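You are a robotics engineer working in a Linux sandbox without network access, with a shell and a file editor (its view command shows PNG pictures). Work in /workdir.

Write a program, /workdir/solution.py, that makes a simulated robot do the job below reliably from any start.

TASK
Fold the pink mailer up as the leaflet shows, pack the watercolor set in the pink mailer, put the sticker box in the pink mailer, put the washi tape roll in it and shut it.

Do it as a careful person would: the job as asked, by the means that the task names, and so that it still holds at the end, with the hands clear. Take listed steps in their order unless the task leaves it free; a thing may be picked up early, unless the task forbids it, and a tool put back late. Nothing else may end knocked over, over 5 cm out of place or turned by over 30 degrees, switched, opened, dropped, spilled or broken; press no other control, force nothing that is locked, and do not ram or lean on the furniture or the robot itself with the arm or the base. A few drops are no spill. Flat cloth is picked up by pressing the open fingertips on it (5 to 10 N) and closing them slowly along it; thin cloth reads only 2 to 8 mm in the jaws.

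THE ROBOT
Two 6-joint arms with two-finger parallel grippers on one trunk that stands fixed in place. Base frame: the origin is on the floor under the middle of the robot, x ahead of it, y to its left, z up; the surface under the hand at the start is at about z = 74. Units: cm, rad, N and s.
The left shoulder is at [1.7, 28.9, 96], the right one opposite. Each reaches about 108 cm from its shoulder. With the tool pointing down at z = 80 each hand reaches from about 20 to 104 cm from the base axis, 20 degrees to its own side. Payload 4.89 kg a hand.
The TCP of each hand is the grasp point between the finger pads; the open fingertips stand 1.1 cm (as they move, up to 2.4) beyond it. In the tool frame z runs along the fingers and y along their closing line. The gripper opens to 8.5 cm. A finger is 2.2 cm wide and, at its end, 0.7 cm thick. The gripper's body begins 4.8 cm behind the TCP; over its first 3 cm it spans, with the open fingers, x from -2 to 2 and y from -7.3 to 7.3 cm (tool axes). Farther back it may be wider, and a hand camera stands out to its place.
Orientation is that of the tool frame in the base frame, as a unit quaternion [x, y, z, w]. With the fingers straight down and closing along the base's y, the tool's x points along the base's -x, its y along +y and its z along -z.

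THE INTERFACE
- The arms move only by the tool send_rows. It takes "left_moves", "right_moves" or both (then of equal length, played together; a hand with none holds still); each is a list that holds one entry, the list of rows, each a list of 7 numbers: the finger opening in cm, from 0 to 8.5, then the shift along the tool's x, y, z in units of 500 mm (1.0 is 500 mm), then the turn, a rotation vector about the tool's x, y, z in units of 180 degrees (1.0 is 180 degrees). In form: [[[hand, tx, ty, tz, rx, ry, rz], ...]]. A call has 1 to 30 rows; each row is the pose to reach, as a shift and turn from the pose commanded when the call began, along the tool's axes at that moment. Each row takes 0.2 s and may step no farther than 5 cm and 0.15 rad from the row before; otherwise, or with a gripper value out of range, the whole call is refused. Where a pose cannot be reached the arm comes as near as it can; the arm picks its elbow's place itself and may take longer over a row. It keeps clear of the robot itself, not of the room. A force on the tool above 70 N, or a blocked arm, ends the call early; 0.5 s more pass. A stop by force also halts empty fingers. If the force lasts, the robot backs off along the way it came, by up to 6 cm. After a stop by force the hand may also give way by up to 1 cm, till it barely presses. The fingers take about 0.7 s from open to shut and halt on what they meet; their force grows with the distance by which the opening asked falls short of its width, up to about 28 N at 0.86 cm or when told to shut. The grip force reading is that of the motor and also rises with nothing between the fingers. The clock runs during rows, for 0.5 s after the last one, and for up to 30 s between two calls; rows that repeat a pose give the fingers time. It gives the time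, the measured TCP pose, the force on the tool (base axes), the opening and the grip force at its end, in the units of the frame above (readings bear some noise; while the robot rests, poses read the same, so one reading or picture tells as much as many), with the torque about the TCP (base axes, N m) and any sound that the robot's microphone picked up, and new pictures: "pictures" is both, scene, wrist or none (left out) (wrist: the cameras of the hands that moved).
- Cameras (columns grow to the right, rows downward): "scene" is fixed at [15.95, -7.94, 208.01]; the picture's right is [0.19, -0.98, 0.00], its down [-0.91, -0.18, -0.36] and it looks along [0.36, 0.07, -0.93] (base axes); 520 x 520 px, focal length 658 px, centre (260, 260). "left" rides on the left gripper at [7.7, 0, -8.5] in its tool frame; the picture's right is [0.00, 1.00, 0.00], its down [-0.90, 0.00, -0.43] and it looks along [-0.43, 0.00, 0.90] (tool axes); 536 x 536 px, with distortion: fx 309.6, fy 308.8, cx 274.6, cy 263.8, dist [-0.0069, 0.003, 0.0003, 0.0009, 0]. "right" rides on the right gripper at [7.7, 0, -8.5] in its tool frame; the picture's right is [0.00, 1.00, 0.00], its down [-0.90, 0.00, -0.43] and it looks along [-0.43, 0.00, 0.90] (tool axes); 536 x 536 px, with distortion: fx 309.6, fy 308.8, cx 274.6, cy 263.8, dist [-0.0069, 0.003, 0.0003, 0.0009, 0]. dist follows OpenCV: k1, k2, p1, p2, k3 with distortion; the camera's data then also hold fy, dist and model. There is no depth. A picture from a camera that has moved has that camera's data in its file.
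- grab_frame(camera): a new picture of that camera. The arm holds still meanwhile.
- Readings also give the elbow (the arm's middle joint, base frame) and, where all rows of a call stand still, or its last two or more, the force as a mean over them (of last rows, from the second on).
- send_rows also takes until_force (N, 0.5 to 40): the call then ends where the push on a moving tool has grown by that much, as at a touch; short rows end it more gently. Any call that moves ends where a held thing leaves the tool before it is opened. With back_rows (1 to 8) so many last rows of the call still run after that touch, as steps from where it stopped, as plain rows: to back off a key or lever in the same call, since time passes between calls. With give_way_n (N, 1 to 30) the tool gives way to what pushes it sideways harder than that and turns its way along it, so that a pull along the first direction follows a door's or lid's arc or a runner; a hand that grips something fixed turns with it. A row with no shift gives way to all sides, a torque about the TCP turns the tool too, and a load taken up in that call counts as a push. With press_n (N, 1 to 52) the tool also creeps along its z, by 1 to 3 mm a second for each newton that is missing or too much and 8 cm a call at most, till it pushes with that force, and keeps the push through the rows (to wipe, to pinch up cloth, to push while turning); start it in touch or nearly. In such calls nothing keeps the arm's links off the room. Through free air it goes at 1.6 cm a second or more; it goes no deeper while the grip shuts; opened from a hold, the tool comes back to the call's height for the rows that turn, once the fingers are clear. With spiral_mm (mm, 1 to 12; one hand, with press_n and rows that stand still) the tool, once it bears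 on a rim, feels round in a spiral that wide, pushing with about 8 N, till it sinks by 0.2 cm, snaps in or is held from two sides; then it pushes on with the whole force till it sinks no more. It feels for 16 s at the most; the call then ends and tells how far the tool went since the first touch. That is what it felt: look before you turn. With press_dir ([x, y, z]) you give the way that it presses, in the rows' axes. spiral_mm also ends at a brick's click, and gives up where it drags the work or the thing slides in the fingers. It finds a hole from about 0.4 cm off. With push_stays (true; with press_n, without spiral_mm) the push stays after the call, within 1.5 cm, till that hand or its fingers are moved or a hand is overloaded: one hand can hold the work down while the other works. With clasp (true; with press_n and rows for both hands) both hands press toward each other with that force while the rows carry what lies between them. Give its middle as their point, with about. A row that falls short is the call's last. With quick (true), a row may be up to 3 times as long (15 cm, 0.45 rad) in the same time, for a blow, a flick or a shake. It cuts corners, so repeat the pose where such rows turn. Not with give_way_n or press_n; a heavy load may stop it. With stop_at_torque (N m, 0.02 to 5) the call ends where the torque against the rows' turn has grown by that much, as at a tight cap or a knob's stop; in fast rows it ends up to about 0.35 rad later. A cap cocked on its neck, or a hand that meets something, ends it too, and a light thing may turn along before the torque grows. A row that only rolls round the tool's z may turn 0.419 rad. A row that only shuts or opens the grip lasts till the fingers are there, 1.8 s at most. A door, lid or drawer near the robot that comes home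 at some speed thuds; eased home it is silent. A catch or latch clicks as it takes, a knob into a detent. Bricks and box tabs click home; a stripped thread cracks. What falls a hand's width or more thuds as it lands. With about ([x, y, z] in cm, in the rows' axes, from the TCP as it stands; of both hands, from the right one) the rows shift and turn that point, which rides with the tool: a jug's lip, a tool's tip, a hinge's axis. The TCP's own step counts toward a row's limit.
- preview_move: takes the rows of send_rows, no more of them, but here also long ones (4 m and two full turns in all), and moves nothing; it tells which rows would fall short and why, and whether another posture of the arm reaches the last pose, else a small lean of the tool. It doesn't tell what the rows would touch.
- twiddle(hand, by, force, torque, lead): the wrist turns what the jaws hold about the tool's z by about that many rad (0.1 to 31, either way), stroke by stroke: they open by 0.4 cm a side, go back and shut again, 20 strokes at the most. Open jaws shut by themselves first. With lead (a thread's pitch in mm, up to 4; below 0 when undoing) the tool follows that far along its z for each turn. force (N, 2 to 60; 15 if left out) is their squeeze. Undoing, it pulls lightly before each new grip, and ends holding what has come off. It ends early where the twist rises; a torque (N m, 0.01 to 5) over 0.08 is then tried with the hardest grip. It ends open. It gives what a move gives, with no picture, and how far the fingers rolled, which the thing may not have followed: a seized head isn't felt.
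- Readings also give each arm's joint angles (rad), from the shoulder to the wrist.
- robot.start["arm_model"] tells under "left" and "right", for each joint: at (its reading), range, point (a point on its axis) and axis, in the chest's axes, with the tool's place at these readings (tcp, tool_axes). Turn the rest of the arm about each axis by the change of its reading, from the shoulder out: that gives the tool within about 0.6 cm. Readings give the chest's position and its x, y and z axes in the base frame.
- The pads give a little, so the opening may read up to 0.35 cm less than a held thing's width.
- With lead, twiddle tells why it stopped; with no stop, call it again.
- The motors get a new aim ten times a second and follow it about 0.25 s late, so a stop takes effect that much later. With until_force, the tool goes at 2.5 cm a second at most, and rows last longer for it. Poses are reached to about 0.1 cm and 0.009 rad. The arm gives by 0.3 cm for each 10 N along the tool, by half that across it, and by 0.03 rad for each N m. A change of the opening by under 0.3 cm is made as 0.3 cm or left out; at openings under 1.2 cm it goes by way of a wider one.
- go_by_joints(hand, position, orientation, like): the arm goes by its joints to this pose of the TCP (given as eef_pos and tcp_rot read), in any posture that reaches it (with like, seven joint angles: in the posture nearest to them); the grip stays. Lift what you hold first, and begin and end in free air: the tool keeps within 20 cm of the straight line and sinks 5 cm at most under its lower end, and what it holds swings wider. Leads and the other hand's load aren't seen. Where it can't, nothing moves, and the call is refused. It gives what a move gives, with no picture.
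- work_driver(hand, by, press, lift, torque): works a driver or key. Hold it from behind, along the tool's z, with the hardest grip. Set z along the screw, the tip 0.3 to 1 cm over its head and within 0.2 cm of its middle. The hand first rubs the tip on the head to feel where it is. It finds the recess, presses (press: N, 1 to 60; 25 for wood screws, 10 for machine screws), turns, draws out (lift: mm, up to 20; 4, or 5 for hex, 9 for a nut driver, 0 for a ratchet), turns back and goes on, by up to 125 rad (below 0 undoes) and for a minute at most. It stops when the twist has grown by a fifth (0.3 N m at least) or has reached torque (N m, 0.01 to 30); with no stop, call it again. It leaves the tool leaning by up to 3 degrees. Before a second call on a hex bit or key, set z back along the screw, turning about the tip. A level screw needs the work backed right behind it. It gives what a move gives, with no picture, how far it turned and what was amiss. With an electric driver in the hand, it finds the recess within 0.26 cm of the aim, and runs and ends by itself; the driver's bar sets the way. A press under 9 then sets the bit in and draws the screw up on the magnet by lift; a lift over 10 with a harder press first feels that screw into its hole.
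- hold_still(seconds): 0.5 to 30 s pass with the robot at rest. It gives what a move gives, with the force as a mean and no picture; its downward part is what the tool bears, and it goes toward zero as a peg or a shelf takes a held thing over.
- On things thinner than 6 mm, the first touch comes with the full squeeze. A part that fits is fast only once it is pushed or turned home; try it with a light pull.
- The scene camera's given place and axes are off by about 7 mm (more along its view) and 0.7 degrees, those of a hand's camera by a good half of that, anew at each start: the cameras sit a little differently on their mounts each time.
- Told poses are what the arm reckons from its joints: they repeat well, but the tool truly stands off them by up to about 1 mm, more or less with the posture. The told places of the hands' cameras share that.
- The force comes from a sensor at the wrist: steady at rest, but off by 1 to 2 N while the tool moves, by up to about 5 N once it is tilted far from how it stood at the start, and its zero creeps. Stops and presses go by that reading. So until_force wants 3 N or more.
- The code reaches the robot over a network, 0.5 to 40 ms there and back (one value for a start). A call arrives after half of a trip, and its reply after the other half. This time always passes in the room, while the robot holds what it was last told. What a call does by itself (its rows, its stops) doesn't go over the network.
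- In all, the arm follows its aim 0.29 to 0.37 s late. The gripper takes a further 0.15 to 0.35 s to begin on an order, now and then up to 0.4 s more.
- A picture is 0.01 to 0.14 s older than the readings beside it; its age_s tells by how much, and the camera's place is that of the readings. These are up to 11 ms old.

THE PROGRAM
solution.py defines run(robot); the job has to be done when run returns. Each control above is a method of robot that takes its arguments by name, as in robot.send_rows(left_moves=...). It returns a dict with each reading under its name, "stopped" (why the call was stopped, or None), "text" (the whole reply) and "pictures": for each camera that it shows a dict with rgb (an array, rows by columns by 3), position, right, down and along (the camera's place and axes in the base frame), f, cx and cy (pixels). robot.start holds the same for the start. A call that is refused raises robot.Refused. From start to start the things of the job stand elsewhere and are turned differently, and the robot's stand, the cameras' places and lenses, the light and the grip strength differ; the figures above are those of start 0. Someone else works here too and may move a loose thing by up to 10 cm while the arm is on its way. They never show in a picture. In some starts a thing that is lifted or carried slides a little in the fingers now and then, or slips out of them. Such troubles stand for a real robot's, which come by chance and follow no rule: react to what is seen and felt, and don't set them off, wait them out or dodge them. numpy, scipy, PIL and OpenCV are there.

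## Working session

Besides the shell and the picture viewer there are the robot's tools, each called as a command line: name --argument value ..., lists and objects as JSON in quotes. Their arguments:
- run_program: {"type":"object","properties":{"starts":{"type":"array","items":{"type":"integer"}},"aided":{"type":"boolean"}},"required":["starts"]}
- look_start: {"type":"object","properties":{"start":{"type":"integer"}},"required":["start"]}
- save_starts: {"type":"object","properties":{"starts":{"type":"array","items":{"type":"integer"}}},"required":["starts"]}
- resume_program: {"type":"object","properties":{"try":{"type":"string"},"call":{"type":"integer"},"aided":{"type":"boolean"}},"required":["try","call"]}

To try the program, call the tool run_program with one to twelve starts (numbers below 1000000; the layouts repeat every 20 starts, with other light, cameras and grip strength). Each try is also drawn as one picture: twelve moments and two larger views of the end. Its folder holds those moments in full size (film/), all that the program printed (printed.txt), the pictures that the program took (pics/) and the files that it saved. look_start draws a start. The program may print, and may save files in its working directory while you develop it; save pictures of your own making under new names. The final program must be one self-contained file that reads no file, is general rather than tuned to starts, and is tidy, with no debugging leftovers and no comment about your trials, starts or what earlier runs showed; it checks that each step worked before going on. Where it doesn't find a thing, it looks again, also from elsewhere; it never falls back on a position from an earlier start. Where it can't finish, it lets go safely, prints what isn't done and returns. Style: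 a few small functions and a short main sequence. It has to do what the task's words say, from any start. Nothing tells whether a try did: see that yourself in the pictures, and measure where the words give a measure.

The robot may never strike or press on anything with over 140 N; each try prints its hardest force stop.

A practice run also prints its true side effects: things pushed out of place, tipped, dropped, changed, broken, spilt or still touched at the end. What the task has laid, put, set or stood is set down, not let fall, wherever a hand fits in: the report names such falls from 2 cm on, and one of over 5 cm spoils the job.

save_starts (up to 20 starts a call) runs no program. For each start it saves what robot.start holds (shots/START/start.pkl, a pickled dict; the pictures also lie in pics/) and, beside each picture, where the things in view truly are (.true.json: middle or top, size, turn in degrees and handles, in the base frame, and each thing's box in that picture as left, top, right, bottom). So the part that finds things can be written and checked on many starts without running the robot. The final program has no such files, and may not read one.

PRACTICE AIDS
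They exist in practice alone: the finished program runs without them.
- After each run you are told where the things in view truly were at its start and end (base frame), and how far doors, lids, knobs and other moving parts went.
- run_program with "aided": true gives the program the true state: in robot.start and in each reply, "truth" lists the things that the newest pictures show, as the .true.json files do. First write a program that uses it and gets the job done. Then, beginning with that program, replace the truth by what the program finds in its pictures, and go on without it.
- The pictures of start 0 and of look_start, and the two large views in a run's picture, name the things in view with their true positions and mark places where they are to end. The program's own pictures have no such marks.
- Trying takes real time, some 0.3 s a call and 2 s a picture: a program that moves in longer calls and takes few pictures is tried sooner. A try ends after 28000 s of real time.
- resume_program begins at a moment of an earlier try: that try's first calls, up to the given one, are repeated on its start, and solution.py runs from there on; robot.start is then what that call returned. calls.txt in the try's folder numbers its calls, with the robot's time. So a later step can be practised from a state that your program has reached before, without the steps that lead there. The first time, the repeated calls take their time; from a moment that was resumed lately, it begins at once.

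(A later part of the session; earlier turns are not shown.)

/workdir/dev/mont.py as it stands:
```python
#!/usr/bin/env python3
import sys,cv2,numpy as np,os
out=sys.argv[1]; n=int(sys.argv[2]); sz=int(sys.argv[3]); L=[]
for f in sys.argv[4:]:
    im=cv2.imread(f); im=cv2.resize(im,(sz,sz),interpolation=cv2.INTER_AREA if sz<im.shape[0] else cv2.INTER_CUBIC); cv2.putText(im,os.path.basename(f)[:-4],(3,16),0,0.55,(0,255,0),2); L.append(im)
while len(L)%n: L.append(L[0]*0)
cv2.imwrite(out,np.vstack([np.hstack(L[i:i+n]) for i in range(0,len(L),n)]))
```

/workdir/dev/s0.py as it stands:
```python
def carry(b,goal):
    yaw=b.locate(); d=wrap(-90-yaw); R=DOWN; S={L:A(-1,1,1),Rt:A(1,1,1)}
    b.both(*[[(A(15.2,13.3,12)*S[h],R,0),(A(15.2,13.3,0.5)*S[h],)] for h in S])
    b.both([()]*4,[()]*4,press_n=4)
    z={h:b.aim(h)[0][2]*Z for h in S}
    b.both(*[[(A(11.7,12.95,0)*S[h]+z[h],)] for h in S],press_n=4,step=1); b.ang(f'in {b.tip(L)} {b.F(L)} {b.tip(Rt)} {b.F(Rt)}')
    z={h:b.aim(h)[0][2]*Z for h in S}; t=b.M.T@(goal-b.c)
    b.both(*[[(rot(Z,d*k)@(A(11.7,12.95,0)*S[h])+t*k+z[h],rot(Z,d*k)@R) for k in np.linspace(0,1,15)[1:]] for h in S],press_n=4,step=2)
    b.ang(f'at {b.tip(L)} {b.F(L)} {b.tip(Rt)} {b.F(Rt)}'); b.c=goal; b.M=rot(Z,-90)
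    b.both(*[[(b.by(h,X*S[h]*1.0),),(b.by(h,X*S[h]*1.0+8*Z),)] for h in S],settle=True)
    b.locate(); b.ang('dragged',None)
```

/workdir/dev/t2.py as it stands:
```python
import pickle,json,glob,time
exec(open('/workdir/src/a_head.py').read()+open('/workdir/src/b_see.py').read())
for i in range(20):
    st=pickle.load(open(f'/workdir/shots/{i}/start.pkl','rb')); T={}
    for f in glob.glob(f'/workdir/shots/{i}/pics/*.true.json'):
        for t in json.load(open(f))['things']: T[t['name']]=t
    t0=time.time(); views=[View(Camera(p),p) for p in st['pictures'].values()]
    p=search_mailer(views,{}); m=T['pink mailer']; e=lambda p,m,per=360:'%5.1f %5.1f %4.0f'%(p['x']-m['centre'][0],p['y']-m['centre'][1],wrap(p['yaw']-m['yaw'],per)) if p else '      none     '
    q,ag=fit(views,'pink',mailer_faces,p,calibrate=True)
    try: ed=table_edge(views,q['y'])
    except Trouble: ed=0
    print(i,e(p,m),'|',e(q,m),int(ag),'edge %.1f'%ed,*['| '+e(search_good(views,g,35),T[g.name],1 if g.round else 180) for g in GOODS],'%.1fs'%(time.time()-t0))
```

```bash
cd /workdir; cat runs/$(ls runs | tail -1)/printed.txt; cat runs/$(ls runs | tail -1)/calls.txt | tail -5; python3 -c "
import pickle
s=pickle.load(open('shots/4/start.pkl','rb'))
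print(s.keys()); print(s['text'][:1500]); print(s['arm_model']['left'] if 'arm_model' in s else '')
"
```

```text
dragged t250 [53.9, 0.7, 74.1] -87.0 0 liw=89 low=90 fw=89 lwt=90 bw=89 rwt=89 riw=90 rfe=90 row=90 lid=-14
clamp [-0.6  0.9  0.5] 0.32 t258 [53.9, 0.7, 74.2] -87.0 1 liw=89 low=90 fw=89 lwt=90 bw=90 rwt=89 riw=90 rfe=90 row=90 lid=-12 tf=2
w90 [-1.5  0.2  0.7] [1.5 0.9 0.2] t264 [53.9, 0.8, 74.2] -87.0 0 liw=89 low=90 fw=89 lwt=90 bw=90 rwt=89 rlw=87 riw=90 rfe=90 row=90 lid=-12 lbe=90
w155 [-1.4  2.3  0.3] [ 1.5 -0.5  0.8] t265 [54.1, 0.8, 74.2] -87.0 0 liw=89 low=90 fw=89 lwt=90 bw=90 rwt=89 rlw=153 riw=90 rfe=90 row=90 lid=-11 lbe=90
wing done t272 [54.1, 0.7, 74.2] -87.0 0 liw=89 low=90 fw=89 lwt=90 bw=90 rwt=89 rlw=88 riw=90 rfe=90 row=90 lid=-11 lbe=90
clamp [-0.4 -0.8  0.7] 0.32 t282 [54.3, 0.8, 74.2] -87.0 0 liw=89 low=90 fw=89 lwt=90 bw=90 rwt=89 rlw=88 riw=90 rfe=90 row=90 lid=-12 tf=2 lbe=90 rbe=90
w90 [-3.1  0.6  0.3] [ 0.8 -0.6  0.1] t289 [54.2, 0.7, 74.2] -87.0 0 liw=89 low=90 fw=89 lwt=90 bw=90 rwt=89 rlw=88 riw=90 rfe=90 row=90 lid=-12 llw=88 lbe=90 rbe=90 lfe=90
w155 [-3.1 -0.8  0.9] [0.3 0.8 0.2] t291 [54.4, 0.7, 74.2] -87.0 0 liw=89 low=90 fw=89 lwt=90 bw=90 rwt=89 rlw=88 riw=90 rfe=90 row=90 lid=-11 llw=156 lbe=90 rbe=90 lfe=90
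wing done t298 [54.4, 0.8, 74.2] -87.0 0 liw=89 low=90 fw=89 lwt=90 bw=90 rwt=89 rlw=88 riw=90 rfe=90 row=90 lid=-11 llw=90 lbe=90 rbe=90 lfe=90
steady [-9.5 -0.9  6.4] [-1.8 -2.6 12.9] t303 [54.4, 0.8, 74.2] -87.0 0 liw=89 low=90 fw=89 lwt=90 bw=90 rwt=89 rlw=88 riw=90 rfe=90 row=90 lid=-11 llw=90 lbe=90 rbe=90 lfe=90
f70 [ 1.7 -1.1  4.5] t309 [54.4, 0.8, 74.1] -87.0 0 liw=89 low=90 fw=90 lwt=90 bw=88 rwt=89 rlw=88 riw=90 rfe=90 row=90 lid=-27 llw=90 tf=57 lbe=90 rbe=90 lfe=90
f128 [-0.5  2.3 14.7] t312 [54.4, 0.7, 74.1] -87.0 0 liw=89 low=90 fw=90 lwt=90 bw=90 rwt=89 rlw=88 riw=90 rfe=90 row=90 lid=-37 llw=90 tf=119 lbe=90 rbe=90 lfe=90
flap done t323 [54.4, 0.7, 74.1] -87.0 0 liw=89 low=90 fw=90 lwt=90 bw=90 rwt=89 rlw=88 riw=90 rfe=90 row=90 lid=-19 llw=90 tf=63 lbe=90 rbe=90 lfe=90
a110 [-1.1  0.7  0.7] t329 [54.5, 0.7, 74.1] -87.0 0 liw=89 low=90 fw=90 lwt=90 bw=91 rwt=89 rlw=88 riw=90 rfe=90 row=90 lid=6 llw=90 tf=73 lbe=90 rbe=90 lfe=90
a140 [-1.5  0.8  2.4] t331 [54.5, 0.7, 74.1] -87.0 0 liw=89 low=90 fw=90 lwt=90 bw=91 rwt=89 rlw=88 riw=90 rfe=90 row=90 lid=30 llw=90 tf=82 lbe=90 rbe=90 lfe=90
a166 [ 1.  -2.6  2.8] t332 [54.5, 0.7, 74.1] -87.0 0 liw=89 low=90 fw=90 lwt=90 bw=91 rwt=89 rlw=88 riw=90 rfe=90 row=90 lid=52 llw=90 tf=113 lbe=90 rbe=90 lfe=90
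a176 [ 0.1 -3.   3.9] t333 [54.5, 0.7, 74.1] -87.0 0 liw=89 low=90 fw=90 lwt=90 bw=91 rwt=89 rlw=89 riw=90 rfe=90 row=90 lid=65 llw=90 tf=111 lbe=90 rbe=90 lfe=90
low [-0.6  0.3  3.2] None t335 [54.5, 0.7, 74.1] -87.0 0 liw=89 low=90 fw=90 lwt=90 bw=91 rwt=89 rlw=89 riw=90 rfe=90 row=90 lid=84 llw=90 tf=96 lbe=90 rbe=90 lfe=90
free t337 [54.5, 0.7, 74.1] -87.0 0 liw=89 low=90 fw=90 lwt=90 bw=91 rwt=89 rlw=89 riw=90 rfe=90 row=90 lid=84 llw=90 tf=96 lbe=90 rbe=90 lfe=90
home [ 2.1 -3.8  6.4] [ 1.6 -1.7 14.5] None t341 [54.5, 0.7, 74.1] -87.0 0 liw=89 low=90 fw=89 lwt=90 bw=91 rwt=89 rlw=89 riw=90 rfe=90 row=90 lid=92 llw=90 tf=88 lbe=90 rbe=90 lfe=90
end t344 [54.5, 0.7, 74.1] -87.0 0 liw=89 low=90 fw=89 lwt=90 bw=91 rwt=89 rlw=89 riw=90 rfe=90 row=90 lid=92 llw=90 tf=88 lbe=90 rbe=90 lfe=90
later t374 [54.5, 0.7, 74.1] -87.0 0 liw=89 low=90 fw=89 lwt=90 bw=91 rwt=89 rlw=89 riw=90 rfe=90 row=90 lid=92 llw=90 tf=88 lbe=90 rbe=90 lfe=90
198 340.8 s grab_frame
199 343.6 s send_rows
200 343.7 s grab_frame
201 374.2 s hold_still
202 374.2 s grab_frame
dict_keys(['stopped', 'text', 'time', 'left_eef_pos', 'left_tcp_rot', 'left_force', 'left_moment', 'left_grip_width', 'left_grasp_force', 'left_joint angles', 'left_elbow', 'right_eef_pos', 'right_tcp_rot', 'right_force', 'right_moment', 'right_grip_width', 'right_grasp_force', 'right_joint angles', 'right_elbow', 'chest position', 'chest axes', 'pictures', 'arm_model'])
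time: 0.0
left_eef_pos: [58.14, 15.92, 102.64]
left_tcp_rot: [-0.001, 1.0, 0.0, -0.001]
left_force: [0.0, 0.0, 0.0]
left_moment: [0.0, 0.0, 0.0]
left_grip_width: 8.52
left_grasp_force: 0.0
left_joint angles: [0.232, 0.215, 0.0, 1.632, 1.845, 1.571, 0.234]
left_elbow: [14.69, 39.2, 137.51]
right_eef_pos: [65.1, -42.92, 98.49]
right_tcp_rot: [0.0, 1.0, 0.0, 0.0]
right_force: [0.0, 0.0, 0.0]
right_moment: [0.0, 0.0, 0.0]
right_grip_width: 8.52
right_grasp_force: 0.1
right_joint angles: [-0.244, 0.264, 0.0, 1.681, 1.944, 1.571, -0.244]
right_elbow: [16.92, -44.0, 136.99]
chest position: [0.01, 0.01, 96.02]
chest axes: [[1.0, 0.0, 0.0], [0.0, 1.0, 0.0], [0.0, 0.0, 1.0]]
{'at': [0.23213, 0.21485, 0.0, 1.63153, 1.84516, 1.57115, 0.23387], 'range': [[-2.96706, 2.96706], [-1.65806, 1.95477], [0.0, 0.0], [0.03491, 2.86234], [-1.15192, 4.76475], [-2.96706, 2.96706], [-3.05433, 3.05433]], 'point': [[6.0, 42.0, 0.0], [2.83, 28.57, 0.0], [2.83, 28.57, 0.0], [14.65, 39.23, 41.52], [51.36, 30.56, 30.86], [48.44, 18.2, 30.86], [58.16, 15.9, 20.85]], 'axis': [[0.0, 0.0, -1.0], [0.2301, 0.9732, 0.0], [0.0, 0.0, 0.0], [0.2301, 0.9732, 0.0], [-0.2301, -0.9732, 0.0], [0.9732, -0.2301, -0.0011], [0.001, -0.0006, 1.0]], 'slides': [False, False, False, False, False, False, False], 'tcp': [58.15, 15.91, 6.64], 'tool_axes': [[-1.0, -0.0017, 0.001], [-0.0017, 1.0, 0.0006], [-0.001, 0.0006, -1.0]]}
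```

```bash
cd /workdir; python3 dev/mont.py v/m.png 3 520 start0/pics/000_scene.png start0/pics/000_left.png start0/pics/000_right.png; python3 dev/mont.py v/all.png 5 330 $(for i in $(seq 0 19); do echo shots/$i/pics/000_scene.png; done); cat runs/034_start4/solution.py | tail -30; cat runs/034_start4/printed.txt
```

```text
    o=b.go(h,W(4.3,3.2,5),W(5.1,3.2,4),W(6.1,3.2,3),W(7.1,3.2,2),W(7.65,3.2,1.4),step=0.5); b.ang(f'pinch {b.F(h)} {o.get("heard")}',h)
    o=b.go(h,(A(8.4,2.3,2.0)*m,lean(-Y,30,-Y)),step=1); b.ang(f'lean {b.F(h)} {o.get("heard")}',h)
    o=b.press(h,20,*[()]*6); b.ang(f'palm {b.F(h)} {o.get("heard")}',h)
    o=b.press(h,20,*[(None,None,0.5)]*6,push_stays=True); b.ang(f'shut {b.F(h)} {o.get("heard")}',h)
def unpinch(b,s):
    h=Rt if s>0 else L; m=A(s,1,1)
    b.go(h,(None,None,3),(),(),(A(8.5,-2,14)*m,DOWN),settle=True); b.ang('side done',h,f'side{s}')
def lift(b,h,to):
    b.go(h,(b.by(h,2*Z),),(b.by(h,11*Z),),(to,DOWN),settle=True)
def restore(b,s):
    h=Rt if s>0 else L; m=A(s,1,1); R=lean(az(30)*m,65,az(-60)*m)
    b.go(h,(A(17,3,8)*m,),(A(17,11,4)*m,R),(A(5,10,3.5)*m,))
    b.go(h,(A(5,5.65,3.5)*m+backoff(R,Y),),(),step=0.8); b.ang(f'rb {b.F(h)}')
    b.go(h,(A(5,10,3.5)*m,),(A(17,11,4)*m,),(A(17,6,9)*m,lean(X*s,20,-Y)),(A(11,-9.5,9)*m,DOWN),(A(5,-9.5,3)*m,))
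    b.go(h,(A(5,-6.7,3)*m,),(),step=0.8); b.ang(f'rf {b.F(h)}')
    b.go(h,(A(5,-9.5,3)*m,),(A(9,-9.5,10)*m,)); b.ang('restored')
def run(robot):
    b=Bot(robot); carry(b,A(39.5+2.65,0,74)); back(b); b.locate(); front(b); b.locate(); ear(b,1,-1); ear(b,1,1)
    lift(b,L,A(-22,0,14)); b.locate()
    hold(b,Rt,A(2.5,-0.4,0),lean(X,22,X),via=[(A(8,-1,14),DOWN)],n=30); ear(b,-1,-1); ear(b,-1,1); restore(b,-1); b.locate(); side(b,-1)
def fine(b,t,o,cam=Rt,name=None):
    b.snap(cam,name); print(t,'t%.0f'%b.last['time'],b.tip(Rt),b.F(Rt),b.last['right_grip_width'],o.get('heard'),' '.join('%.1f'%b.T[k]['now'] for k in ('right outer wall','right wall top','right inner wall','back wall','front wall') if k in b.T))
def run(robot):
    b=Bot(robot); b.locate(); h=Rt; b.g[h]=0.5
    for n in (25,25,40):
        o=b.press(h,n,*[(None,None,1.5)]*6); fine(b,'loose',o)
        if o.get('heard'): break
        o=b.press(h,n,*[(None,None,0.5)]*6); fine(b,'shut',o)
        if o.get('heard'): break
    unpinch(b,1)
loose t234 [8.4 1.2 1. ] [ 4.6 -2.4 24.8] 1.48 click, click 90.4 90.6 89.7 88.5 88.6
side done t239 [42.2, 0.1, 74.1] -87.0 0 row=90 riw=89 rbe=90 rfe=90 rwt=90 liw=89 low=90 lfe=90 lwt=90 fw=89 bw=89
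```

View /workdir/v/all.png

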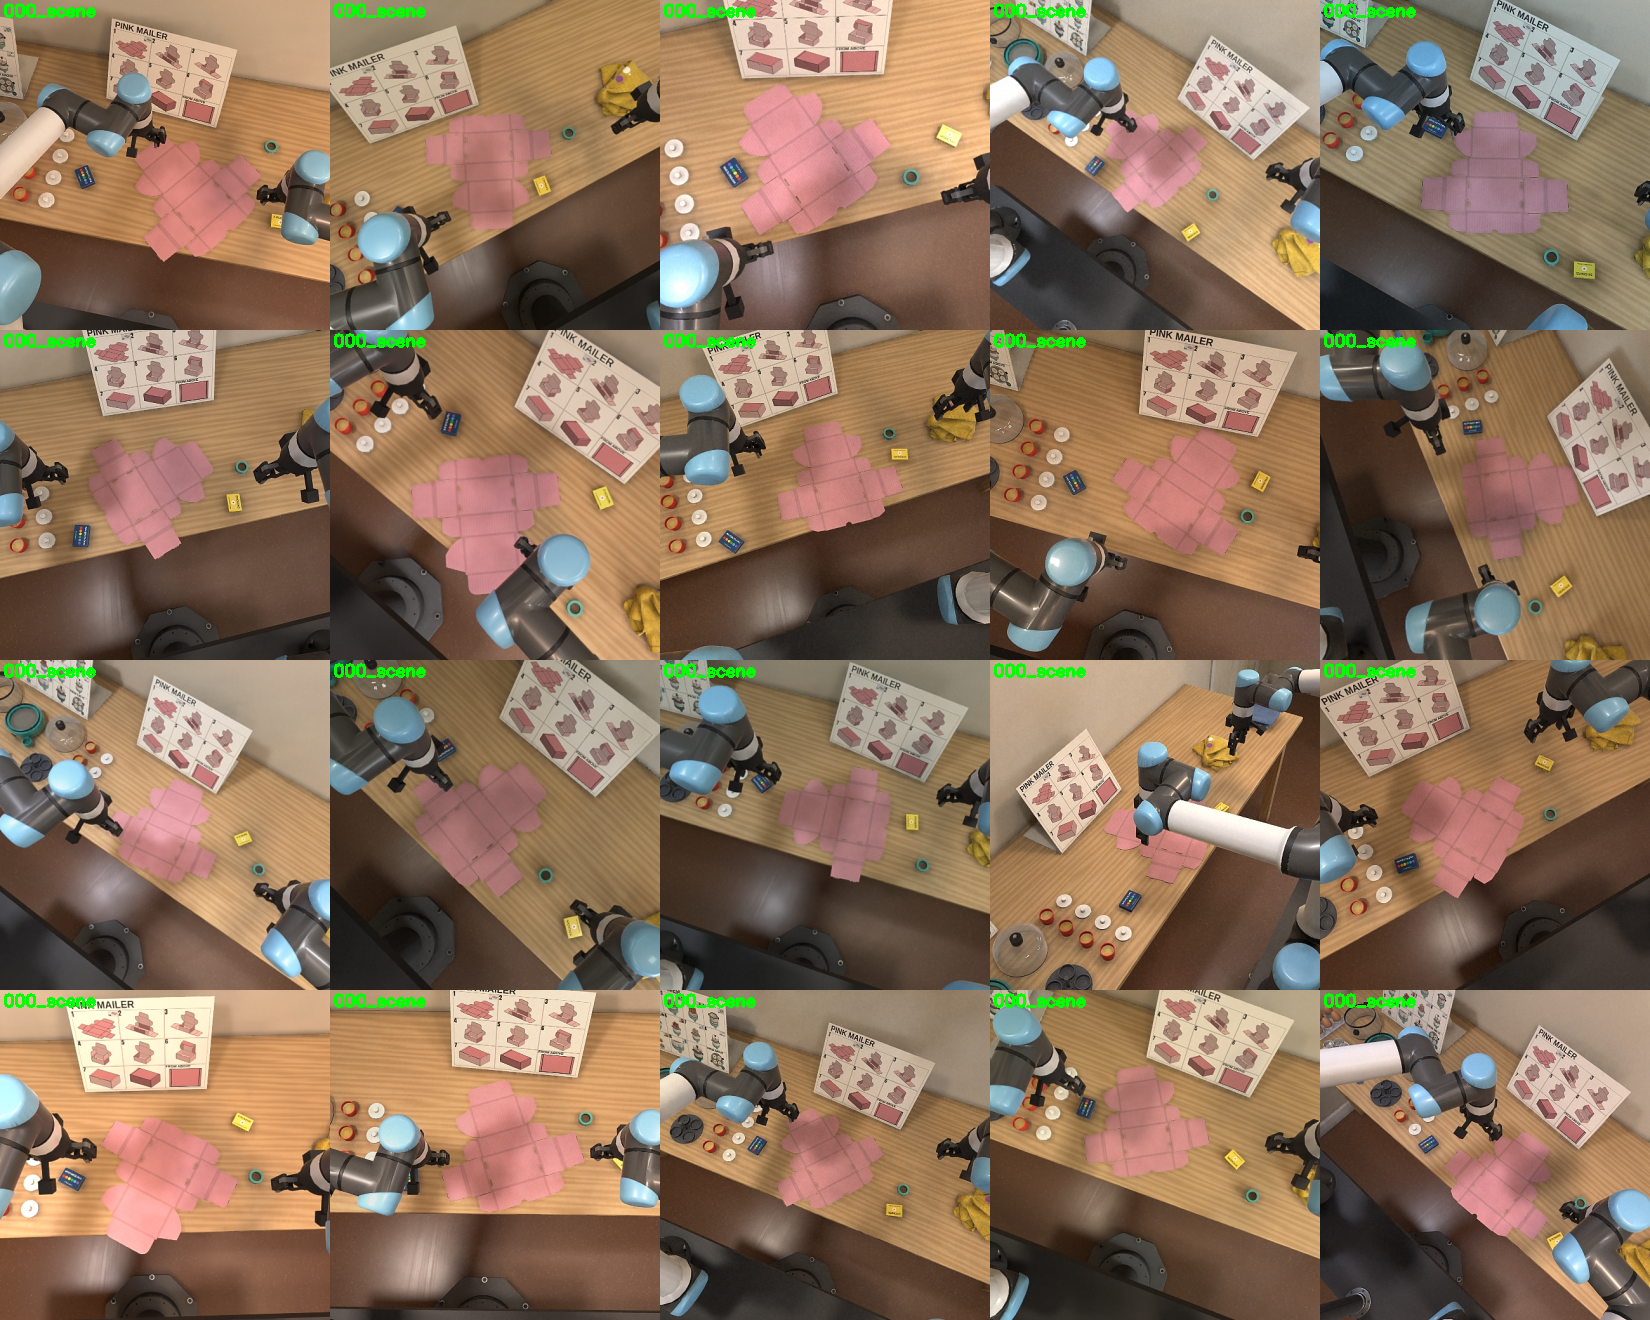

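```bash
cd /workdir; cat > dev/lay.py <<'E'
import json,glob,pickle
def truth(i):
    T={}
    for f in glob.glob(f'/workdir/shots/{i}/pics/*.true.json'):
        for t in json.load(open(f))['things']: T[t['name']]=t
    return T
if __name__=='__main__':
  for i in range(20):
    T=truth(i); st=pickle.load(open(f'/workdir/shots/{i}/start.pkl','rb'))
    f=lambda n:'(%3.0f,%3.0f,%4.0f)'%(*T[n]['centre'][:2],T[n]['yaw']) if n in T else 'none'
    oth=[(k[:10],[round(v) for v in t['centre'][:2]]) for k,t in T.items() if not k.startswith(('pink mailer','water','sticker','washi')) and 'centre' in t and abs(t['centre'][1])<40]
    print(i,f('pink mailer'),f('watercolor set'),f('sticker box'),f('washi tape roll'),[round(v) for v in st['left_eef_pos']],[round(v) for v in st['right_eef_pos']],oth[:3])
E
python3 dev/lay.py; python3 dev/t2.py
```

```text
0 ( 56,-13, -38) ( 58, 28,-145) ( 56,-39, -89) ( 82,-33, 149) [64, 9, 100] [53, -33, 99] []
1 ( 78, -8,  65) ( 70, 30,  27) ( 57,-19, 172) ( 69,-36,  78) [61, 18, 103] [60, -41, 106] [('cup lid', [74, 39])]
2 ( 70, -4, -70) ( 76, 19,  21) ( 71,-43,  48) ( 63,-29, 109) [54, 15, 102] [55, -32, 105] [('cup lid', [71, 34])]
3 ( 60,  6, -14) ( 45, 29, 177) ( 45,-18, 157) ( 62,-18,  -7) [59, 24, 99] [69, -30, 106] []
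4 ( 57, -2, -63) ( 68, 26, -90) ( 48,-35, 113) ( 47,-25,  26) [58, 16, 103] [65, -43, 98] []
5 ( 67,  3,-161) ( 57, 22, 165) ( 57,-30, 173) ( 69,-36, 133) [69, 25, 97] [55, -33, 107] [('cup lid', [83, 34])]
6 ( 59,-11, 134) ( 70, 12,  26) ( 80,-39,-121) ( 50,-51,-149) [62, 10, 105] [51, -35, 100] []
7 ( 54,-11, -94) ( 49, 30,-142) ( 61,-37,  72) ( 71,-36,-158) [64, 16, 102] [59, -46, 102] [('cup lid', [69, 39])]
8 ( 74,  0,-109) ( 73, 34,  46) ( 90,-26, 166) ( 77,-24, 180) [54, 16, 98] [68, -37, 101] []
9 ( 69, -8,-105) ( 71, 20, -17) ( 75,-45,-168) ( 64,-48,-145) [56, 7, 108] [54, -36, 100] [('cup lid', [58, 29])]
10 ( 64,  3, -81) ( 59, 29,  79) ( 84,-24, -35) ( 77,-35,-128) [54, 16, 105] [63, -37, 100] []
11 ( 58,  6, -98) ( 72, 31, 167) ( 58,-38,  55) ( 64,-22, -62) [61, 19, 99] [61, -35, 98] []
12 ( 68, -5,   5) ( 73, 35,  57) ( 74,-25,-167) ( 59,-32,-127) [63, 25, 104] [72, -32, 99] []
13 ( 64, -3, -78) ( 63, 32, -86) ( 56,-24,  81) ( 82,-21, -40) [57, 26, 107] [56, -34, 101] []
14 ( 56,  7, -59) ( 59, 33, -99) ( 68,-27,  34) ( 50,-19,  92) [66, 36, 102] [69, -23, 98] []
15 ( 62, -9,  61) ( 57, 21,-118) ( 75,-34,-120) ( 56,-37, 115) [54, 13, 107] [48, -39, 101] []
16 ( 60,-11, -73) ( 55, 22,   0) ( 62,-46, 129) ( 76,-34,  -2) [54, 13, 103] [57, -37, 99] []
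17 ( 58,  3, -40) ( 56, 35,  -8) ( 51,-25, 105) ( 60,-26,-161) [63, 24, 98] [67, -34, 101] []
18 ( 63,  8, -61) ( 67, 33,-179) ( 67,-24,  63) ( 57,-34, 125) [64, 32, 102] [65, -30, 107] []
19 ( 49, -9, -88) ( 47, 24, -11) ( 50,-38, -24) ( 68,-37, -51) [56, 3, 104] [52, -37, 102] []
0  -0.8   0.3   -2 |  -0.4   0.3    0 330 edge 39.4 |  -0.7   0.1   -1 |  -0.5   1.9   89 |  -0.6   0.6    0 1.3s
1   0.1   0.0    0 |  -0.1  -0.2    0 312 edge 49.6 |  -0.3  -0.5   -0 |  -0.1   0.1    8 |   0.0   0.2    0 1.2s
2   0.0  -0.2    0 |   0.0  -0.2   -0 369 edge 0.0 |  -0.2  -0.4   -0 |  -0.7   2.1  -34 |  -0.1   0.1    0 1.2s
3  -0.3   0.4   -1 |   0.0   0.3   -0 294 edge 0.0 |   0.0  -0.2   -3 |   0.1   0.4   -4 |  -0.1   0.4    0 1.4s
4  -0.5   0.8   -2 |   0.1   0.6   -0 322 edge 0.0 |  -0.1   0.4    0 |   1.2   0.4  -23 |  -0.1   0.6    0 1.3s
5  -0.4  -0.4    1 |  -0.7   0.0   -0 317 edge 0.0 |  -0.6   0.1   -1 |  -0.9   0.2   -0 |  -1.1   0.1    0 1.4s
6  -0.2  -0.2    1 |   0.1   0.5    0 300 edge 39.8 |  -0.2   0.3    1 |  -0.3   0.9    0 |   0.2   0.9    0 1.4s
7   0.7   0.4   -1 |   0.1   0.2   -0 319 edge 44.7 |   0.3  -0.2    1 |  -0.1   0.3   -0 |  -0.4   0.5    0 1.4s
8   0.1  -0.2   -1 |   0.8   0.1    0 327 edge 55.3 |   0.6   0.0   -1 |   0.6   0.4   -0 |   0.7   0.2    0 1.4s
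9   0.6   0.2    0 |  -0.2  -0.4    0 377 edge 49.3 |  -0.4  -1.1    1 |  -0.1  -0.2   -1 |   0.0  -0.2    0 1.4s
10  -0.2   0.0    1 |   0.1  -0.2   -1 354 edge 49.7 |   0.1  -0.5   -0 |  -0.8  -1.4   39 |  -0.3   0.1    0 1.4s
11  -0.5   0.4   -2 |  -0.1   0.0    0 325 edge 44.4 |  -0.2  -0.4    5 |  19.0 -16.3   53 |  -0.2   0.1    0 1.3s
12   0.5  -0.5    0 |  -0.6   0.0    0 314 edge 49.0 |  -1.2  -0.3    2 |  -0.7   0.1   -0 |  -0.4   0.1    0 1.3s
13   0.1  -0.3   -2 |   0.2   0.2    0 258 edge 49.6 |  -0.1   0.5   -4 |   0.1  -0.9  -81 |  -0.0   0.1   -0 1.3s
14   0.4  -1.1   -1 |  -0.3  -0.2   -0 280 edge 0.0 |  -0.3  -0.4    1 |  -0.5  -0.1    3 |  -0.5   0.3    0 1.2s
15  -0.7  -0.2   -1 |   0.1  -0.2   -0 326 edge 39.9 |   0.0  -0.6    1 |  -0.2   0.1   -4 |  -0.1  -0.1    0 1.3s
16   0.5  -0.2   -2 |   0.4   0.4    0 360 edge 45.0 |   0.5   0.4    0 |   0.2   0.9    6 |   0.0   0.7    0 1.3s
17  -0.5   0.2    0 |  -0.2   0.2    0 282 edge 0.0 |  -0.5  -0.2    1 |   0.1   0.0   -4 |  -0.5   0.4    0 1.3s
18  -0.2  -0.3    1 |  -0.2  -0.0   -0 351 edge 0.0 |  -0.3  -0.1   -1 |  -0.4   0.1    0 |  -0.3   0.2    0 1.2s
19  -0.4  -0.2   -2 |   0.2   0.3   -0 316 edge 39.8 |   0.0  -0.2    2 |   0.3   0.5   -3 |   0.0   0.8    0 1.4s
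```

```bash
cd /workdir; ls v | head -100; python3 -c "
import cv2
im=cv2.imread('shots/16/pics/000_scene.png')[0:150,180:440]
cv2.imwrite('v/m.png',cv2.resize(im,None,fx=4,fy=4,interpolation=cv2.INTER_CUBIC))"
```

```text
a.png
all.png
b.png
leaf.png
m.png
sc0.png
sc12.png
sc18.png
sc6.png
top.png
```

View /workdir/v/m.png

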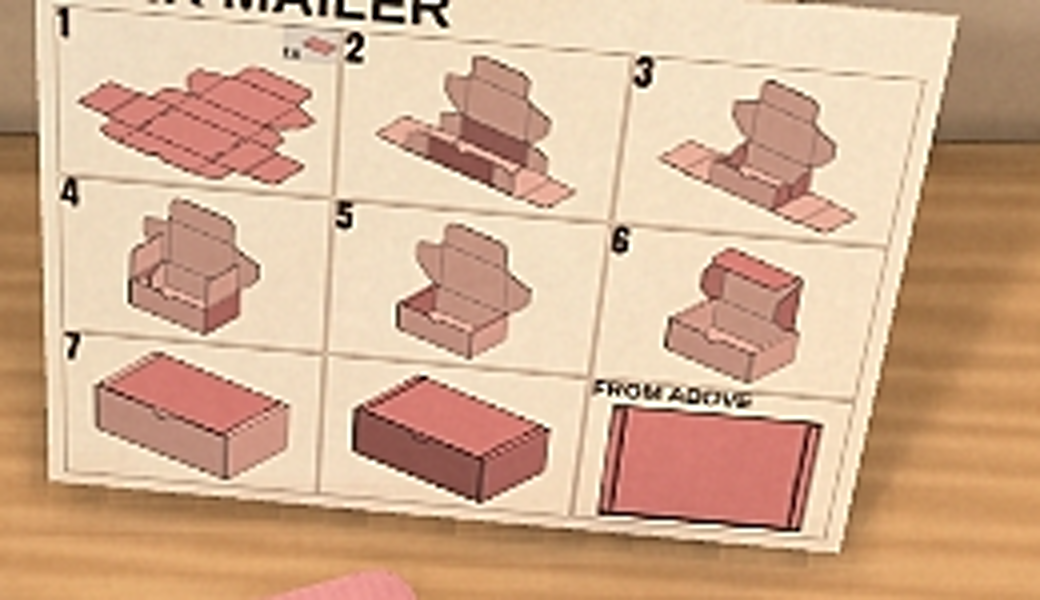

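```bash
cd /workdir; for r in 028 029 030 031 032 033; do echo "== $r"; diff <(cat dev/lib1.py dev/s0.py dev/s1.py) runs/${r}_start4/solution.py | grep '^>' | tail -14 | cut -c1-260; echo --; tail -22 runs/${r}_start4/printed.txt | cut -c1-190; done 2>&1 | tail -150
```

```text
== 028
>     o=b.go(h,W(4.3,3.2,5),W(5.1,3.2,4),W(6.1,3.2,3),W(7.1,3.2,2),W(7.7,3.2,1.3),W(8.2,3.2,0.5),(),(),(),step=0.5); b.ang(f'pinch {b.F(h)} {b.last[h+"_grip_width"]} {[l for l in o["text"].split(chr(10)) if not l.startswith(("left_","right_","time","chest"))][
>     b.go(h,(None,None,3),(),(),(A(8.5,-2,14)*m,)); b.ang('side done',h,f'side{s}')
--
front done t74 [41.7, 0.1, 74.1] -89.0 0 lbe=-8 bw=81 lid=-14 lfe=-13 fw=87 rfe=-13
ear90 [ 0.1 -0.8 -0.4] t81 [41.7, 0.1, 74.1] -89.0 0 lbe=-8 bw=81 lid=-14 lfe=-13 fw=91 rfe=90
ear165 [ 0.5 -0.1 -0.3] t83 [41.7, 0.1, 74.1] -89.0 0 lbe=-8 bw=81 lid=-14 lfe=-13 fw=81 rfe=160
ear done t90 [41.7, 0.1, 74.1] -89.0 0 lbe=-8 bw=81 lid=-14 lfe=-13 fw=80 rfe=93
ear90 [ 1.9  0.6 -0.1] t95 [41.7, 0.1, 74.1] -89.0 0 lbe=-8 bw=82 lid=-14 lfe=-13 rbe=89 fw=80 rfe=93
ear165 [ 1.3 -1.5  0.3] t97 [41.7, 0.1, 74.1] -89.0 0 lbe=-8 bw=73 lid=-14 lfe=-13 rbe=157 fw=80 rfe=93
ear done t104 [41.7, 0.1, 74.1] -89.0 0 lbe=-8 bw=73 lid=-14 lfe=-13 rbe=90 fw=80 rfe=93
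ear90 [-3.3  1.2  1.7] t120 [41.7, 0.2, 74.1] -89.0 0 lbe=-8 bw=73 lid=-14 lfe=90 rbe=90 fw=90 rfe=93
ear165 [-2.9  2.8  1.5] t122 [41.7, 0.2, 74.1] -89.0 0 lbe=-8 bw=73 lid=-14 lfe=160 rbe=90 fw=81 rfe=93
ear done t129 [41.7, 0.2, 74.1] -89.0 0 lbe=-8 bw=73 lid=-14 lfe=93 rbe=90 fw=81 rfe=93
ear90 [-1.2  0.5  0.1] t135 [41.7, 0.2, 74.1] -89.0 0 lbe=90 bw=90 lid=-14 lfe=93 rbe=90 fw=81 rfe=93
ear165 [-2.4 -0.7  0.3] t137 [41.7, 0.2, 74.1] -89.0 0 lbe=159 bw=75 lid=-14 lfe=93 rbe=90 fw=81 rfe=93
ear done t143 [41.7, 0.2, 74.1] -89.0 0 lbe=92 bw=74 lid=-14 lfe=93 rbe=90 fw=81 rfe=93
rb [-2.4  3.8  1. ] t150 [41.7, 0.2, 74.1] -89.0 0 lbe=92 bw=90 lid=-14 lfe=93 rbe=90 fw=81 rfe=93
rf [-0.1 -1.3 -0.4] t156 [41.7, 0.2, 74.1] -89.0 0 lbe=92 bw=82 lid=-14 lfe=93 rbe=90 fw=92 rfe=93
restored t158 [41.7, 0.2, 74.1] -89.0 0 lbe=92 bw=82 lid=-14 lfe=93 rbe=90 fw=88 rfe=93
under [-2.   0.1  0.8] t161 [41.8, 0.2, 74.1] -89.0 0 lbe=92 bw=82 lid=-14 lfe=93 rbe=90 fw=88 rfe=93
up [-2.3  0.9  1.2] t166 [41.8, 0.2, 74.1] -89.0 0 lbe=92 lwt=6 low=84 liw=6 bw=82 lid=-14 lfe=93 rbe=90 fw=88 rfe=93
over [-1.4  0.5  3.3] t171 [41.8, 0.2, 74.1] -89.0 0 lbe=92 lwt=72 low=90 liw=14 bw=82 lid=-14 lfe=93 rbe=90 fw=88 rfe=93
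down [0.7 0.5 1.4] t173 [41.8, 0.2, 74.1] -89.0 0 lbe=92 lwt=82 low=90 liw=53 bw=83 lid=-14 lfe=93 rbe=90 fw=88 rfe=93
pinch [-4.2 -0.3  2.7] 0.92 ["left joints allow a turn about the tool's z of: [3.491, -2.443]"] t176 [41.8, 0.2, 74.1] -89.0 0 lbe=90 lwt=70 low=90 liw=110 bw=82 lid=-14 lfe=90 rbe=90 fw=87 
side done t179 [41.8, 0.2, 74.1] -89.0 0 lbe=90 lwt=69 low=90 liw=110 bw=82 lid=-14 lfe=90 rbe=90 fw=87 rfe=93
== 029
>     h=Rt if s>0 else L; m=A(s,1,1); g=5.3
>     R=frame(-(sin(55)*X*s+cos(55)*E_),-E_)
>     W=lambda x,t,g=g:(LP((x+0.63)*s,5.7,t-g/2),R,g)
>     b.go(h,(LP(17*s,14,0),),W(17,-3),W(11.6,-3))
>     b.go(h,W(11.6,0.4),W(10.9,1.9),step=1); b.ang(f'w45 {b.F(h)}',h,f'w45{s}')
>     b.go(h,W(9.6,3.2),W(8,3.8),step=1); b.ang(f'w90 {b.F(h)}',h,f'w90{s}')
>     b.go(h,W(4.3,3.8),step=0.8); b.ang(f'w130 {b.F(h)}',h,f'w130{s}')
>     b.go(h,*[W(4.3,g_-0.3,g_) for g_ in(4.3,3.3,2.3,1.5)],(),(),step=0.5); b.ang(f'w160 {b.F(h)}',h,f'w160{s}')
>     b.wait(3)
>     b.go(h,*[W(4.3,g_-0.8,g_) for g_ in(3,5.3)],W(10,4.5),W(15,4.5),step=1.5); b.ang('wing done')
> def run(robot):
>     b=Bot(robot); b.locate(); seat(b,-1)
>     lift(b,Rt,A(20,0,15))
>     hold(b,L,A(-2.5,-0.4,0),lean(-X,22,-X),via=[(A(-7,-1,14),lean(-X,22,-X))],n=30); side(b,1); seat(b,1)
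--
seat [-8.3  0.   6.9] [-0.5 -2.3 11.1] [] t183 [41.8, 0.2, 74.1] -89.0 0 rfe=93 rbe=90 fw=87 bw=82 lwt=69 liw=109 low=90 lfe=90 lbe=90 lid=-14
seated t184 [41.8, 0.2, 74.1] -89.0 0 rfe=93 rbe=90 fw=87 bw=82 lwt=69 liw=109 low=90 lfe=90 lbe=90 lid=-14
under [ 0.3 -0.   0.2] t198 [41.7, 0.3, 74.1] -88.0 0 rfe=93 rbe=90 fw=87 bw=82 lwt=45 liw=66 low=46 lfe=89 lbe=90 lid=-14
up [ 1.2  0.2 -0.5] t203 [41.9, 0.3, 74.1] -87.0 0 rfe=92 rbe=90 fw=87 bw=81 row=83 lwt=45 liw=64 low=46 lfe=89 lbe=87 rwt=6 lid=-14 riw=6
over [0.3 0.5 2.8] t208 [41.9, 0.3, 74.1] -87.0 0 rfe=92 rbe=91 fw=87 bw=82 row=90 lwt=45 liw=64 low=46 lfe=89 lbe=87 rwt=65 lid=-14 riw=21
down [-1.  -0.8  2. ] t210 [41.9, 0.3, 74.1] -87.0 0 rfe=92 rbe=90 fw=87 bw=82 row=90 lwt=44 liw=64 low=46 lfe=89 lbe=87 rwt=69 lid=-14 riw=68
pinch [0.7 1.  0.2] 1.0 ["right joints allow a turn about the tool's z of: [2.443, -3.491]"] t212 [41.9, 0.3, 74.1] -87.0 0 rfe=90 rbe=90 fw=87 bw=82 row=90 lwt=44 liw=64 low=46 lfe=89 lbe=8
side done t214 [41.9, 0.3, 74.1] -87.0 0 rfe=90 rbe=90 fw=87 bw=82 row=90 lwt=44 liw=64 low=46 lfe=89 lbe=87 rwt=37 lid=-14 riw=60
seat [8.2 0.  6.9] [-1.2 -2.  11. ] [] t218 [41.9, 0.3, 74.1] -87.0 0 rfe=90 rbe=90 fw=87 bw=82 row=50 lwt=44 liw=64 low=46 lfe=89 lbe=87 rwt=43 lid=-14 riw=74
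seated t220 [41.9, 0.3, 74.1] -87.0 0 rfe=90 rbe=90 fw=87 bw=82 row=50 lwt=44 liw=64 low=46 lfe=89 lbe=87 rwt=37 lid=-14 riw=60
== 030
> def heard(o): return [l[:150] for l in o["text"].split(chr(10)) if not l.startswith(("left","right","time","chest"))][:3]
>     b=Bot(robot); b.locate(); h=L; m=A(-1,1,1)
>     b.go(h,(A(8.5,0,9)*m,DOWN,0),(),(),(A(8.3,0,7.3)*m,))
>     for n in (10,20,30,45):
>         o=b.press(h,n,*[()]*10); b.ang(f'seat{n} {np.round(b.tip(h),2).tolist()} {b.F(h)} {heard(o)}',h)
>     print(list(o.keys()))
>     b.go(h,(A(8.5,0,10)*m,),(A(10,-2,15)*m,),settle=True); b.ang('seated')
>     b.go(h,(A(10,0,9)*m,frame(-Z,X))); b.ang('look',h,'look')
>     b.wait(20); b.ang('later')
--
seat10 [-8.25, 0.03, 6.93] [-1.4  0.1  8.3] [] t183 [41.8, 0.2, 74.1] -89.0 0 rfe=93 rbe=90 fw=87 bw=82 lwt=69 liw=109 low=90 lfe=90 lbe=90
seat20 [-8.24, 0.03, 6.91] [-2.8 -2.8 21.2] [] t186 [41.8, 0.2, 74.1] -89.0 0 rfe=93 rbe=90 fw=87 bw=82 lwt=69 liw=109 low=90 lfe=90 lbe=90
seat30 [-8.16, 0.05, 6.91] [-3.3 -4.6 29.3] [] t188 [41.8, 0.2, 74.1] -89.0 0 rfe=93 rbe=90 fw=87 bw=82 lwt=69 liw=110 low=90 lfe=90 lbe=90
seat45 [-8.16, 0.06, 6.9] [-3.3 -6.3 44. ] [] t191 [41.8, 0.2, 74.1] -89.0 0 rfe=93 rbe=90 fw=87 bw=82 lwt=69 liw=110 low=90 lfe=90 lbe=90
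['stopped', 'text', 'time', 'left_eef_pos', 'left_tcp_rot', 'left_force', 'left_mean force', 'left_moment', 'left_grip_width', 'left_grasp_force', 'left_joint angles', 'left_elbow', 'right_e
seated t193 [41.8, 0.2, 74.1] -89.0 0 rfe=93 rbe=90 fw=87 bw=82 lwt=69 liw=109 low=90 lfe=90 lbe=90
look t196 [41.8, 0.2, 74.1] -89.0 0 rfe=93 rbe=90 fw=87 bw=82 lwt=69 liw=109 low=90 lfe=90 lbe=90
later t216 [41.8, 0.2, 74.1] -89.0 0 rfe=93 rbe=90 fw=87 bw=82 lwt=43 liw=65 low=52 lfe=89 lbe=87
== 031
> def heard(o): return [l[:150] for l in o["text"].split(chr(10)) if not l.startswith(("left","right","time","chest"))][:3]
> def fine(b): return ' '.join('%.1f'%b.T[k]['now'] for k in ('left outer wall','left wall top','left inner wall','back wall','front wall') if k in b.T)
>     b=Bot(robot); b.locate(); h=L; m=A(-1,1,1); R=lean(-X,30,-X)
>     b.go(h,(A(10,0,12)*m,R,0),(A(8.5,0,7.8)*m,))
>     o=b.press(h,15,*[()]*8,push_stays=True); b.ang(f'seat {b.tip(h)} {b.F(h)} {heard(o)}',Rt); print(fine(b))
>     b.go(Rt,(b.by(Rt,1.5*Z),),(A(-5.5,-0.4,1.5),),settle=True)
>     o=b.go(Rt,(A(-8,-0.4,1.5),),step=0.2,until_force=10); b.ang(f'out {b.tip(Rt)} {b.F(Rt)} {b.tip(L)} {heard(o)}'); print(fine(b))
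>     b.go(Rt,(A(0,-0.4,1.5),),(A(6,0,12),),(A(17,3,10),),settle=True); b.ang('away',Rt); print(fine(b))
>     R=lean(az(30),65,az(-60))
>     b.go(Rt,(A(17,11,4),R),(A(5,10,3.5),))
>     o=b.go(Rt,(A(5,5.65,3.5)+backoff(R,Y),),(),(),step=0.5); b.ang(f'rb {b.F(Rt)} {b.tip(L)} {heard(o)}'); print(fine(b))
>     b.go(Rt,(A(5,10,3.5),),(A(17,11,4),),(A(20,3,12),DOWN))
>     b.go(h,(A(10,0,10)*m,),(A(12,-2,15)*m,),settle=True); b.ang('seated',L); print(fine(b))
>     b.wait(30); b.ang('later')
--
seat [-8.5 -0.   6.9] [-2.9 -3.  14.8] [] t185 [41.8, 0.2, 74.1] -89.0 0 rfe=93 rbe=90 fw=87 bw=82 lwt=62 liw=64 low=90 lfe=90 lbe=90
90.4 61.5 63.9 82.0 86.9
stopped: stopped in row 5 (right hand): the force on the tool passed its limit at 70 N (the readings are from after the stop); the commanded pose is 
out [-3.5 -0.4  0.7] [-1.2 -0.2  1.7] [-8.9  0.1  7.1] ['stops so far: 1, the hardest at 70 N', "stopped in row 5 (right hand): the force on the tool changed by as much as was asked; the com
87.4 60.0 67.6 81.4 86.9
away t191 [41.8, 0.5, 74.1] -90.0 0 rfe=92 rbe=90 fw=87 bw=81 lwt=56 liw=64 low=88 lfe=93 lbe=91 lid=-14
87.7 56.3 63.9 81.4 86.9
rb [-0.9 -0.4 -0.8] [-8.9  0.1  7.1] ['stops so far: 1, the hardest at 70 N'] t197 [41.5, 0.4, 74.1] -91.0 0 rfe=92 rbe=90 fw=87 bw=84 lwt=56 liw=64 low=87 lfe=93 lbe=91 lid=-14
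86.9 55.8 63.9 84.2 86.9
seated t202 [41.5, 0.2, 74.1] -91.0 0 rfe=92 rbe=90 fw=87 bw=82 lwt=44 liw=64 low=52 lfe=93 lbe=91 lid=-14
51.6 44.2 63.8 82.0 86.9
later t232 [41.5, 0.2, 74.1] -91.0 0 rfe=92 rbe=90 fw=87 bw=82 lwt=44 liw=64 low=52 lfe=93 lbe=91 lid=-14
== 032
> def fine(b,t,o,cam=L,name=None):
>     b.snap(cam,name); b.snap(Rt); print(t,'t%.0f'%b.last['time'],b.tip(L),b.F(L),b.last['left_grip_width'],heard(o),' '.join('%.1f'%b.T[k]['now'] for k in ('left outer wall','left wall top','left inner wall','back wall','front wall') if k in b.T))
>     b=Bot(robot); b.locate(); h=L; m=A(-1,1,1); R=lean(-Y,30,-Y); b.g[L]=0.5
>     o=b.go(h,(A(8.4,0,3.2)*m,None,1.4),(),(A(8.4,2.3,2.6)*m,R),step=1); fine(b,'lean',o)
>     o=b.press(h,15,*[()]*12); fine(b,'p15',o,name='p15')
>     o=b.press(h,30,*[()]*8); fine(b,'p30',o)
>     o=b.press(h,30,*[(None,None,0.5)]*8,push_stays=True); fine(b,'shut',o,name='shut')
>     b.go(Rt,(b.by(Rt,1.5*Z),),(A(7,0,12),),(A(17,3,10),),settle=True)
>     R=lean(az(30),65,az(-60))
>     b.go(Rt,(A(17,11,4),R),(A(5,10,3.5),))
>     o=b.go(Rt,(A(5,5.65,3.5)+backoff(R,Y),),(),(),step=0.5); fine(b,f'rb {b.F(Rt)}',o,'scene')
>     b.go(Rt,(A(5,10,3.5),),(A(17,11,4),),(A(20,3,12),DOWN))
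>     o=b.go(h,(None,None,3),(),(),(A(8.5,-2,14)*m,DOWN),settle=True); fine(b,'up',o,name='up')
>     b.wait(30); b.ang('later')
--
lean t178 [-8.3  2.3  2.6] [ 1.2 -2.4  0.3] 1.48 [] 89.4 72.0 101.6 82.2 86.9
p15 t181 [-8.2  2.3  1.3] [ 3.7 -1.8 14.4] 1.56 [] 89.5 71.7 102.3 82.2 86.9
p30 t183 [-8.2  2.3  1.2] [-1.3 -3.2 31.9] 1.56 [] 89.5 71.8 102.2 82.2 86.9
shut t186 [-8.4  2.3  1.1] [-4.7  2.8 29.9] 1.09 [] 89.9 69.4 109.3 82.3 86.9
rb [-0.8  1.1 -0.5] t195 [-8.2  2.3  1. ] [-0.7 -1.5 29.4] 1.0 ['heard: click, click'] 89.7 80.9 99.4 87.4 87.2
up t202 [-8.4 -2.3 12.7] [ 0.1 -0.1 -0.5] 2.96 [] 89.6 90.2 89.2 87.6 88.0
later t232 [41.8, 0.0, 74.1] -90.0 0 lwt=90 liw=89 low=90 lfe=90 lbe=90 rfe=93 rbe=90 fw=88 bw=88 lid=-14
== 033
> def wing(b,s):
>     h=Rt if s>0 else L; m=A(s,1,1); g=5.3
>     R=frame(-(sin(55)*X*s+cos(55)*E_),-E_)
>     W=lambda x,t,g=g:(LP((x+0.63)*s,5.7,t-g/2),R,g)
>     b.go(h,(LP(17*s,14,0),),W(17,-3),W(11.6,-3))
>     b.go(h,W(11.6,0.4),W(10.9,1.9),step=1); b.ang(f'w45 {b.F(h)}',h,f'w45{s}')
>     b.go(h,W(9.6,3.2),W(8,3.8),step=1); b.ang(f'w90 {b.F(h)}',h,f'w90{s}')
>     b.go(h,W(4.3,3.8),step=0.8); b.ang(f'w130 {b.F(h)}',h,f'w130{s}')
>     b.go(h,*[W(4.3,g_-0.3,g_) for g_ in(4.3,3.3,2.3,1.5)],(),(),step=0.5); b.ang(f'w160 {b.F(h)}',h,f'w160{s}')
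>     b.wait(3)
>     b.go(h,*[W(4.3,g_-0.8,g_) for g_ in(3,5.3)],W(10,4.5),W(15,4.5),step=1.5); b.ang('wing done')
> def run(robot):
>     b=Bot(robot); b.locate()
>     hold(b,L,A(-2.5,-0.4,0),lean(-X,22,-X),via=[(A(-7,-1,14),lean(-X,22,-X),0)],n=30); b.ang(f'hold {b.tip(L)} {b.F(L)}'); b.go(Rt,(None,None,0)); side(b,1)
--
hold [-2.5 -0.4  0.6] [-2.4 -5.4 30.9] t208 [41.8, 0.0, 74.1] -90.0 0 lwt=90 lfe=90 liw=89 low=90 lid=-14 fw=88 bw=88 rfe=92 rbe=90
under [ 0.4 -0.   0.3] t211 [41.8, 0.0, 74.1] -90.0 0 lwt=90 lfe=90 liw=89 low=90 lid=-14 fw=88 bw=88 rfe=92 rbe=90
up [ 1.5  0.1 -0.1] t216 [42.0, 0.1, 74.1] -88.0 0 lwt=90 lfe=90 liw=89 low=90 lid=-14 riw=6 fw=88 rwt=6 bw=88 rfe=92 rbe=90 row=83
over [0.4 0.1 2.2] t221 [42.0, 0.1, 74.1] -88.0 0 lwt=90 lfe=90 liw=89 low=90 lid=-14 riw=12 fw=88 rwt=76 bw=88 rfe=92 rbe=90 row=90
down [-1.1 -0.5  2.2] t223 [42.0, 0.1, 74.1] -88.0 0 lwt=90 lfe=90 liw=89 low=90 lid=-14 riw=36 fw=88 rwt=99 bw=88 rfe=92 rbe=90 row=90
pinch [-5.1 -1.7  1.5] None t226 [42.0, 0.1, 74.1] -88.0 0 lwt=90 lfe=90 liw=89 low=90 lid=-14 riw=85 fw=88 rwt=83 bw=88 rfe=89 rbe=89 row=89
stopped: stopped in row 4 (right hand): the held thing left the tool; the commanded pose is now the measured one
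lean [0.7 0.7 0.7] None t228 [42.2, 0.1, 74.1] -87.0 0 lwt=90 lfe=90 liw=89 low=90 lid=-14 riw=103 fw=88 rwt=71 bw=88 rfe=90 rbe=90 row=90
palm [-0.2 -1.7 12.9] None t230 [42.2, 0.1, 74.1] -87.0 0 lwt=90 lfe=90 liw=89 low=90 lid=-14 riw=105 fw=88 rwt=70 bw=88 rfe=90 rbe=90 row=90
shut [ 7.3 -1.4 20.7] None t232 [42.2, 0.1, 74.1] -87.0 0 lwt=90 lfe=90 liw=89 low=90 lid=-14 riw=107 fw=88 rwt=73 bw=88 rfe=90 rbe=90 row=90
```

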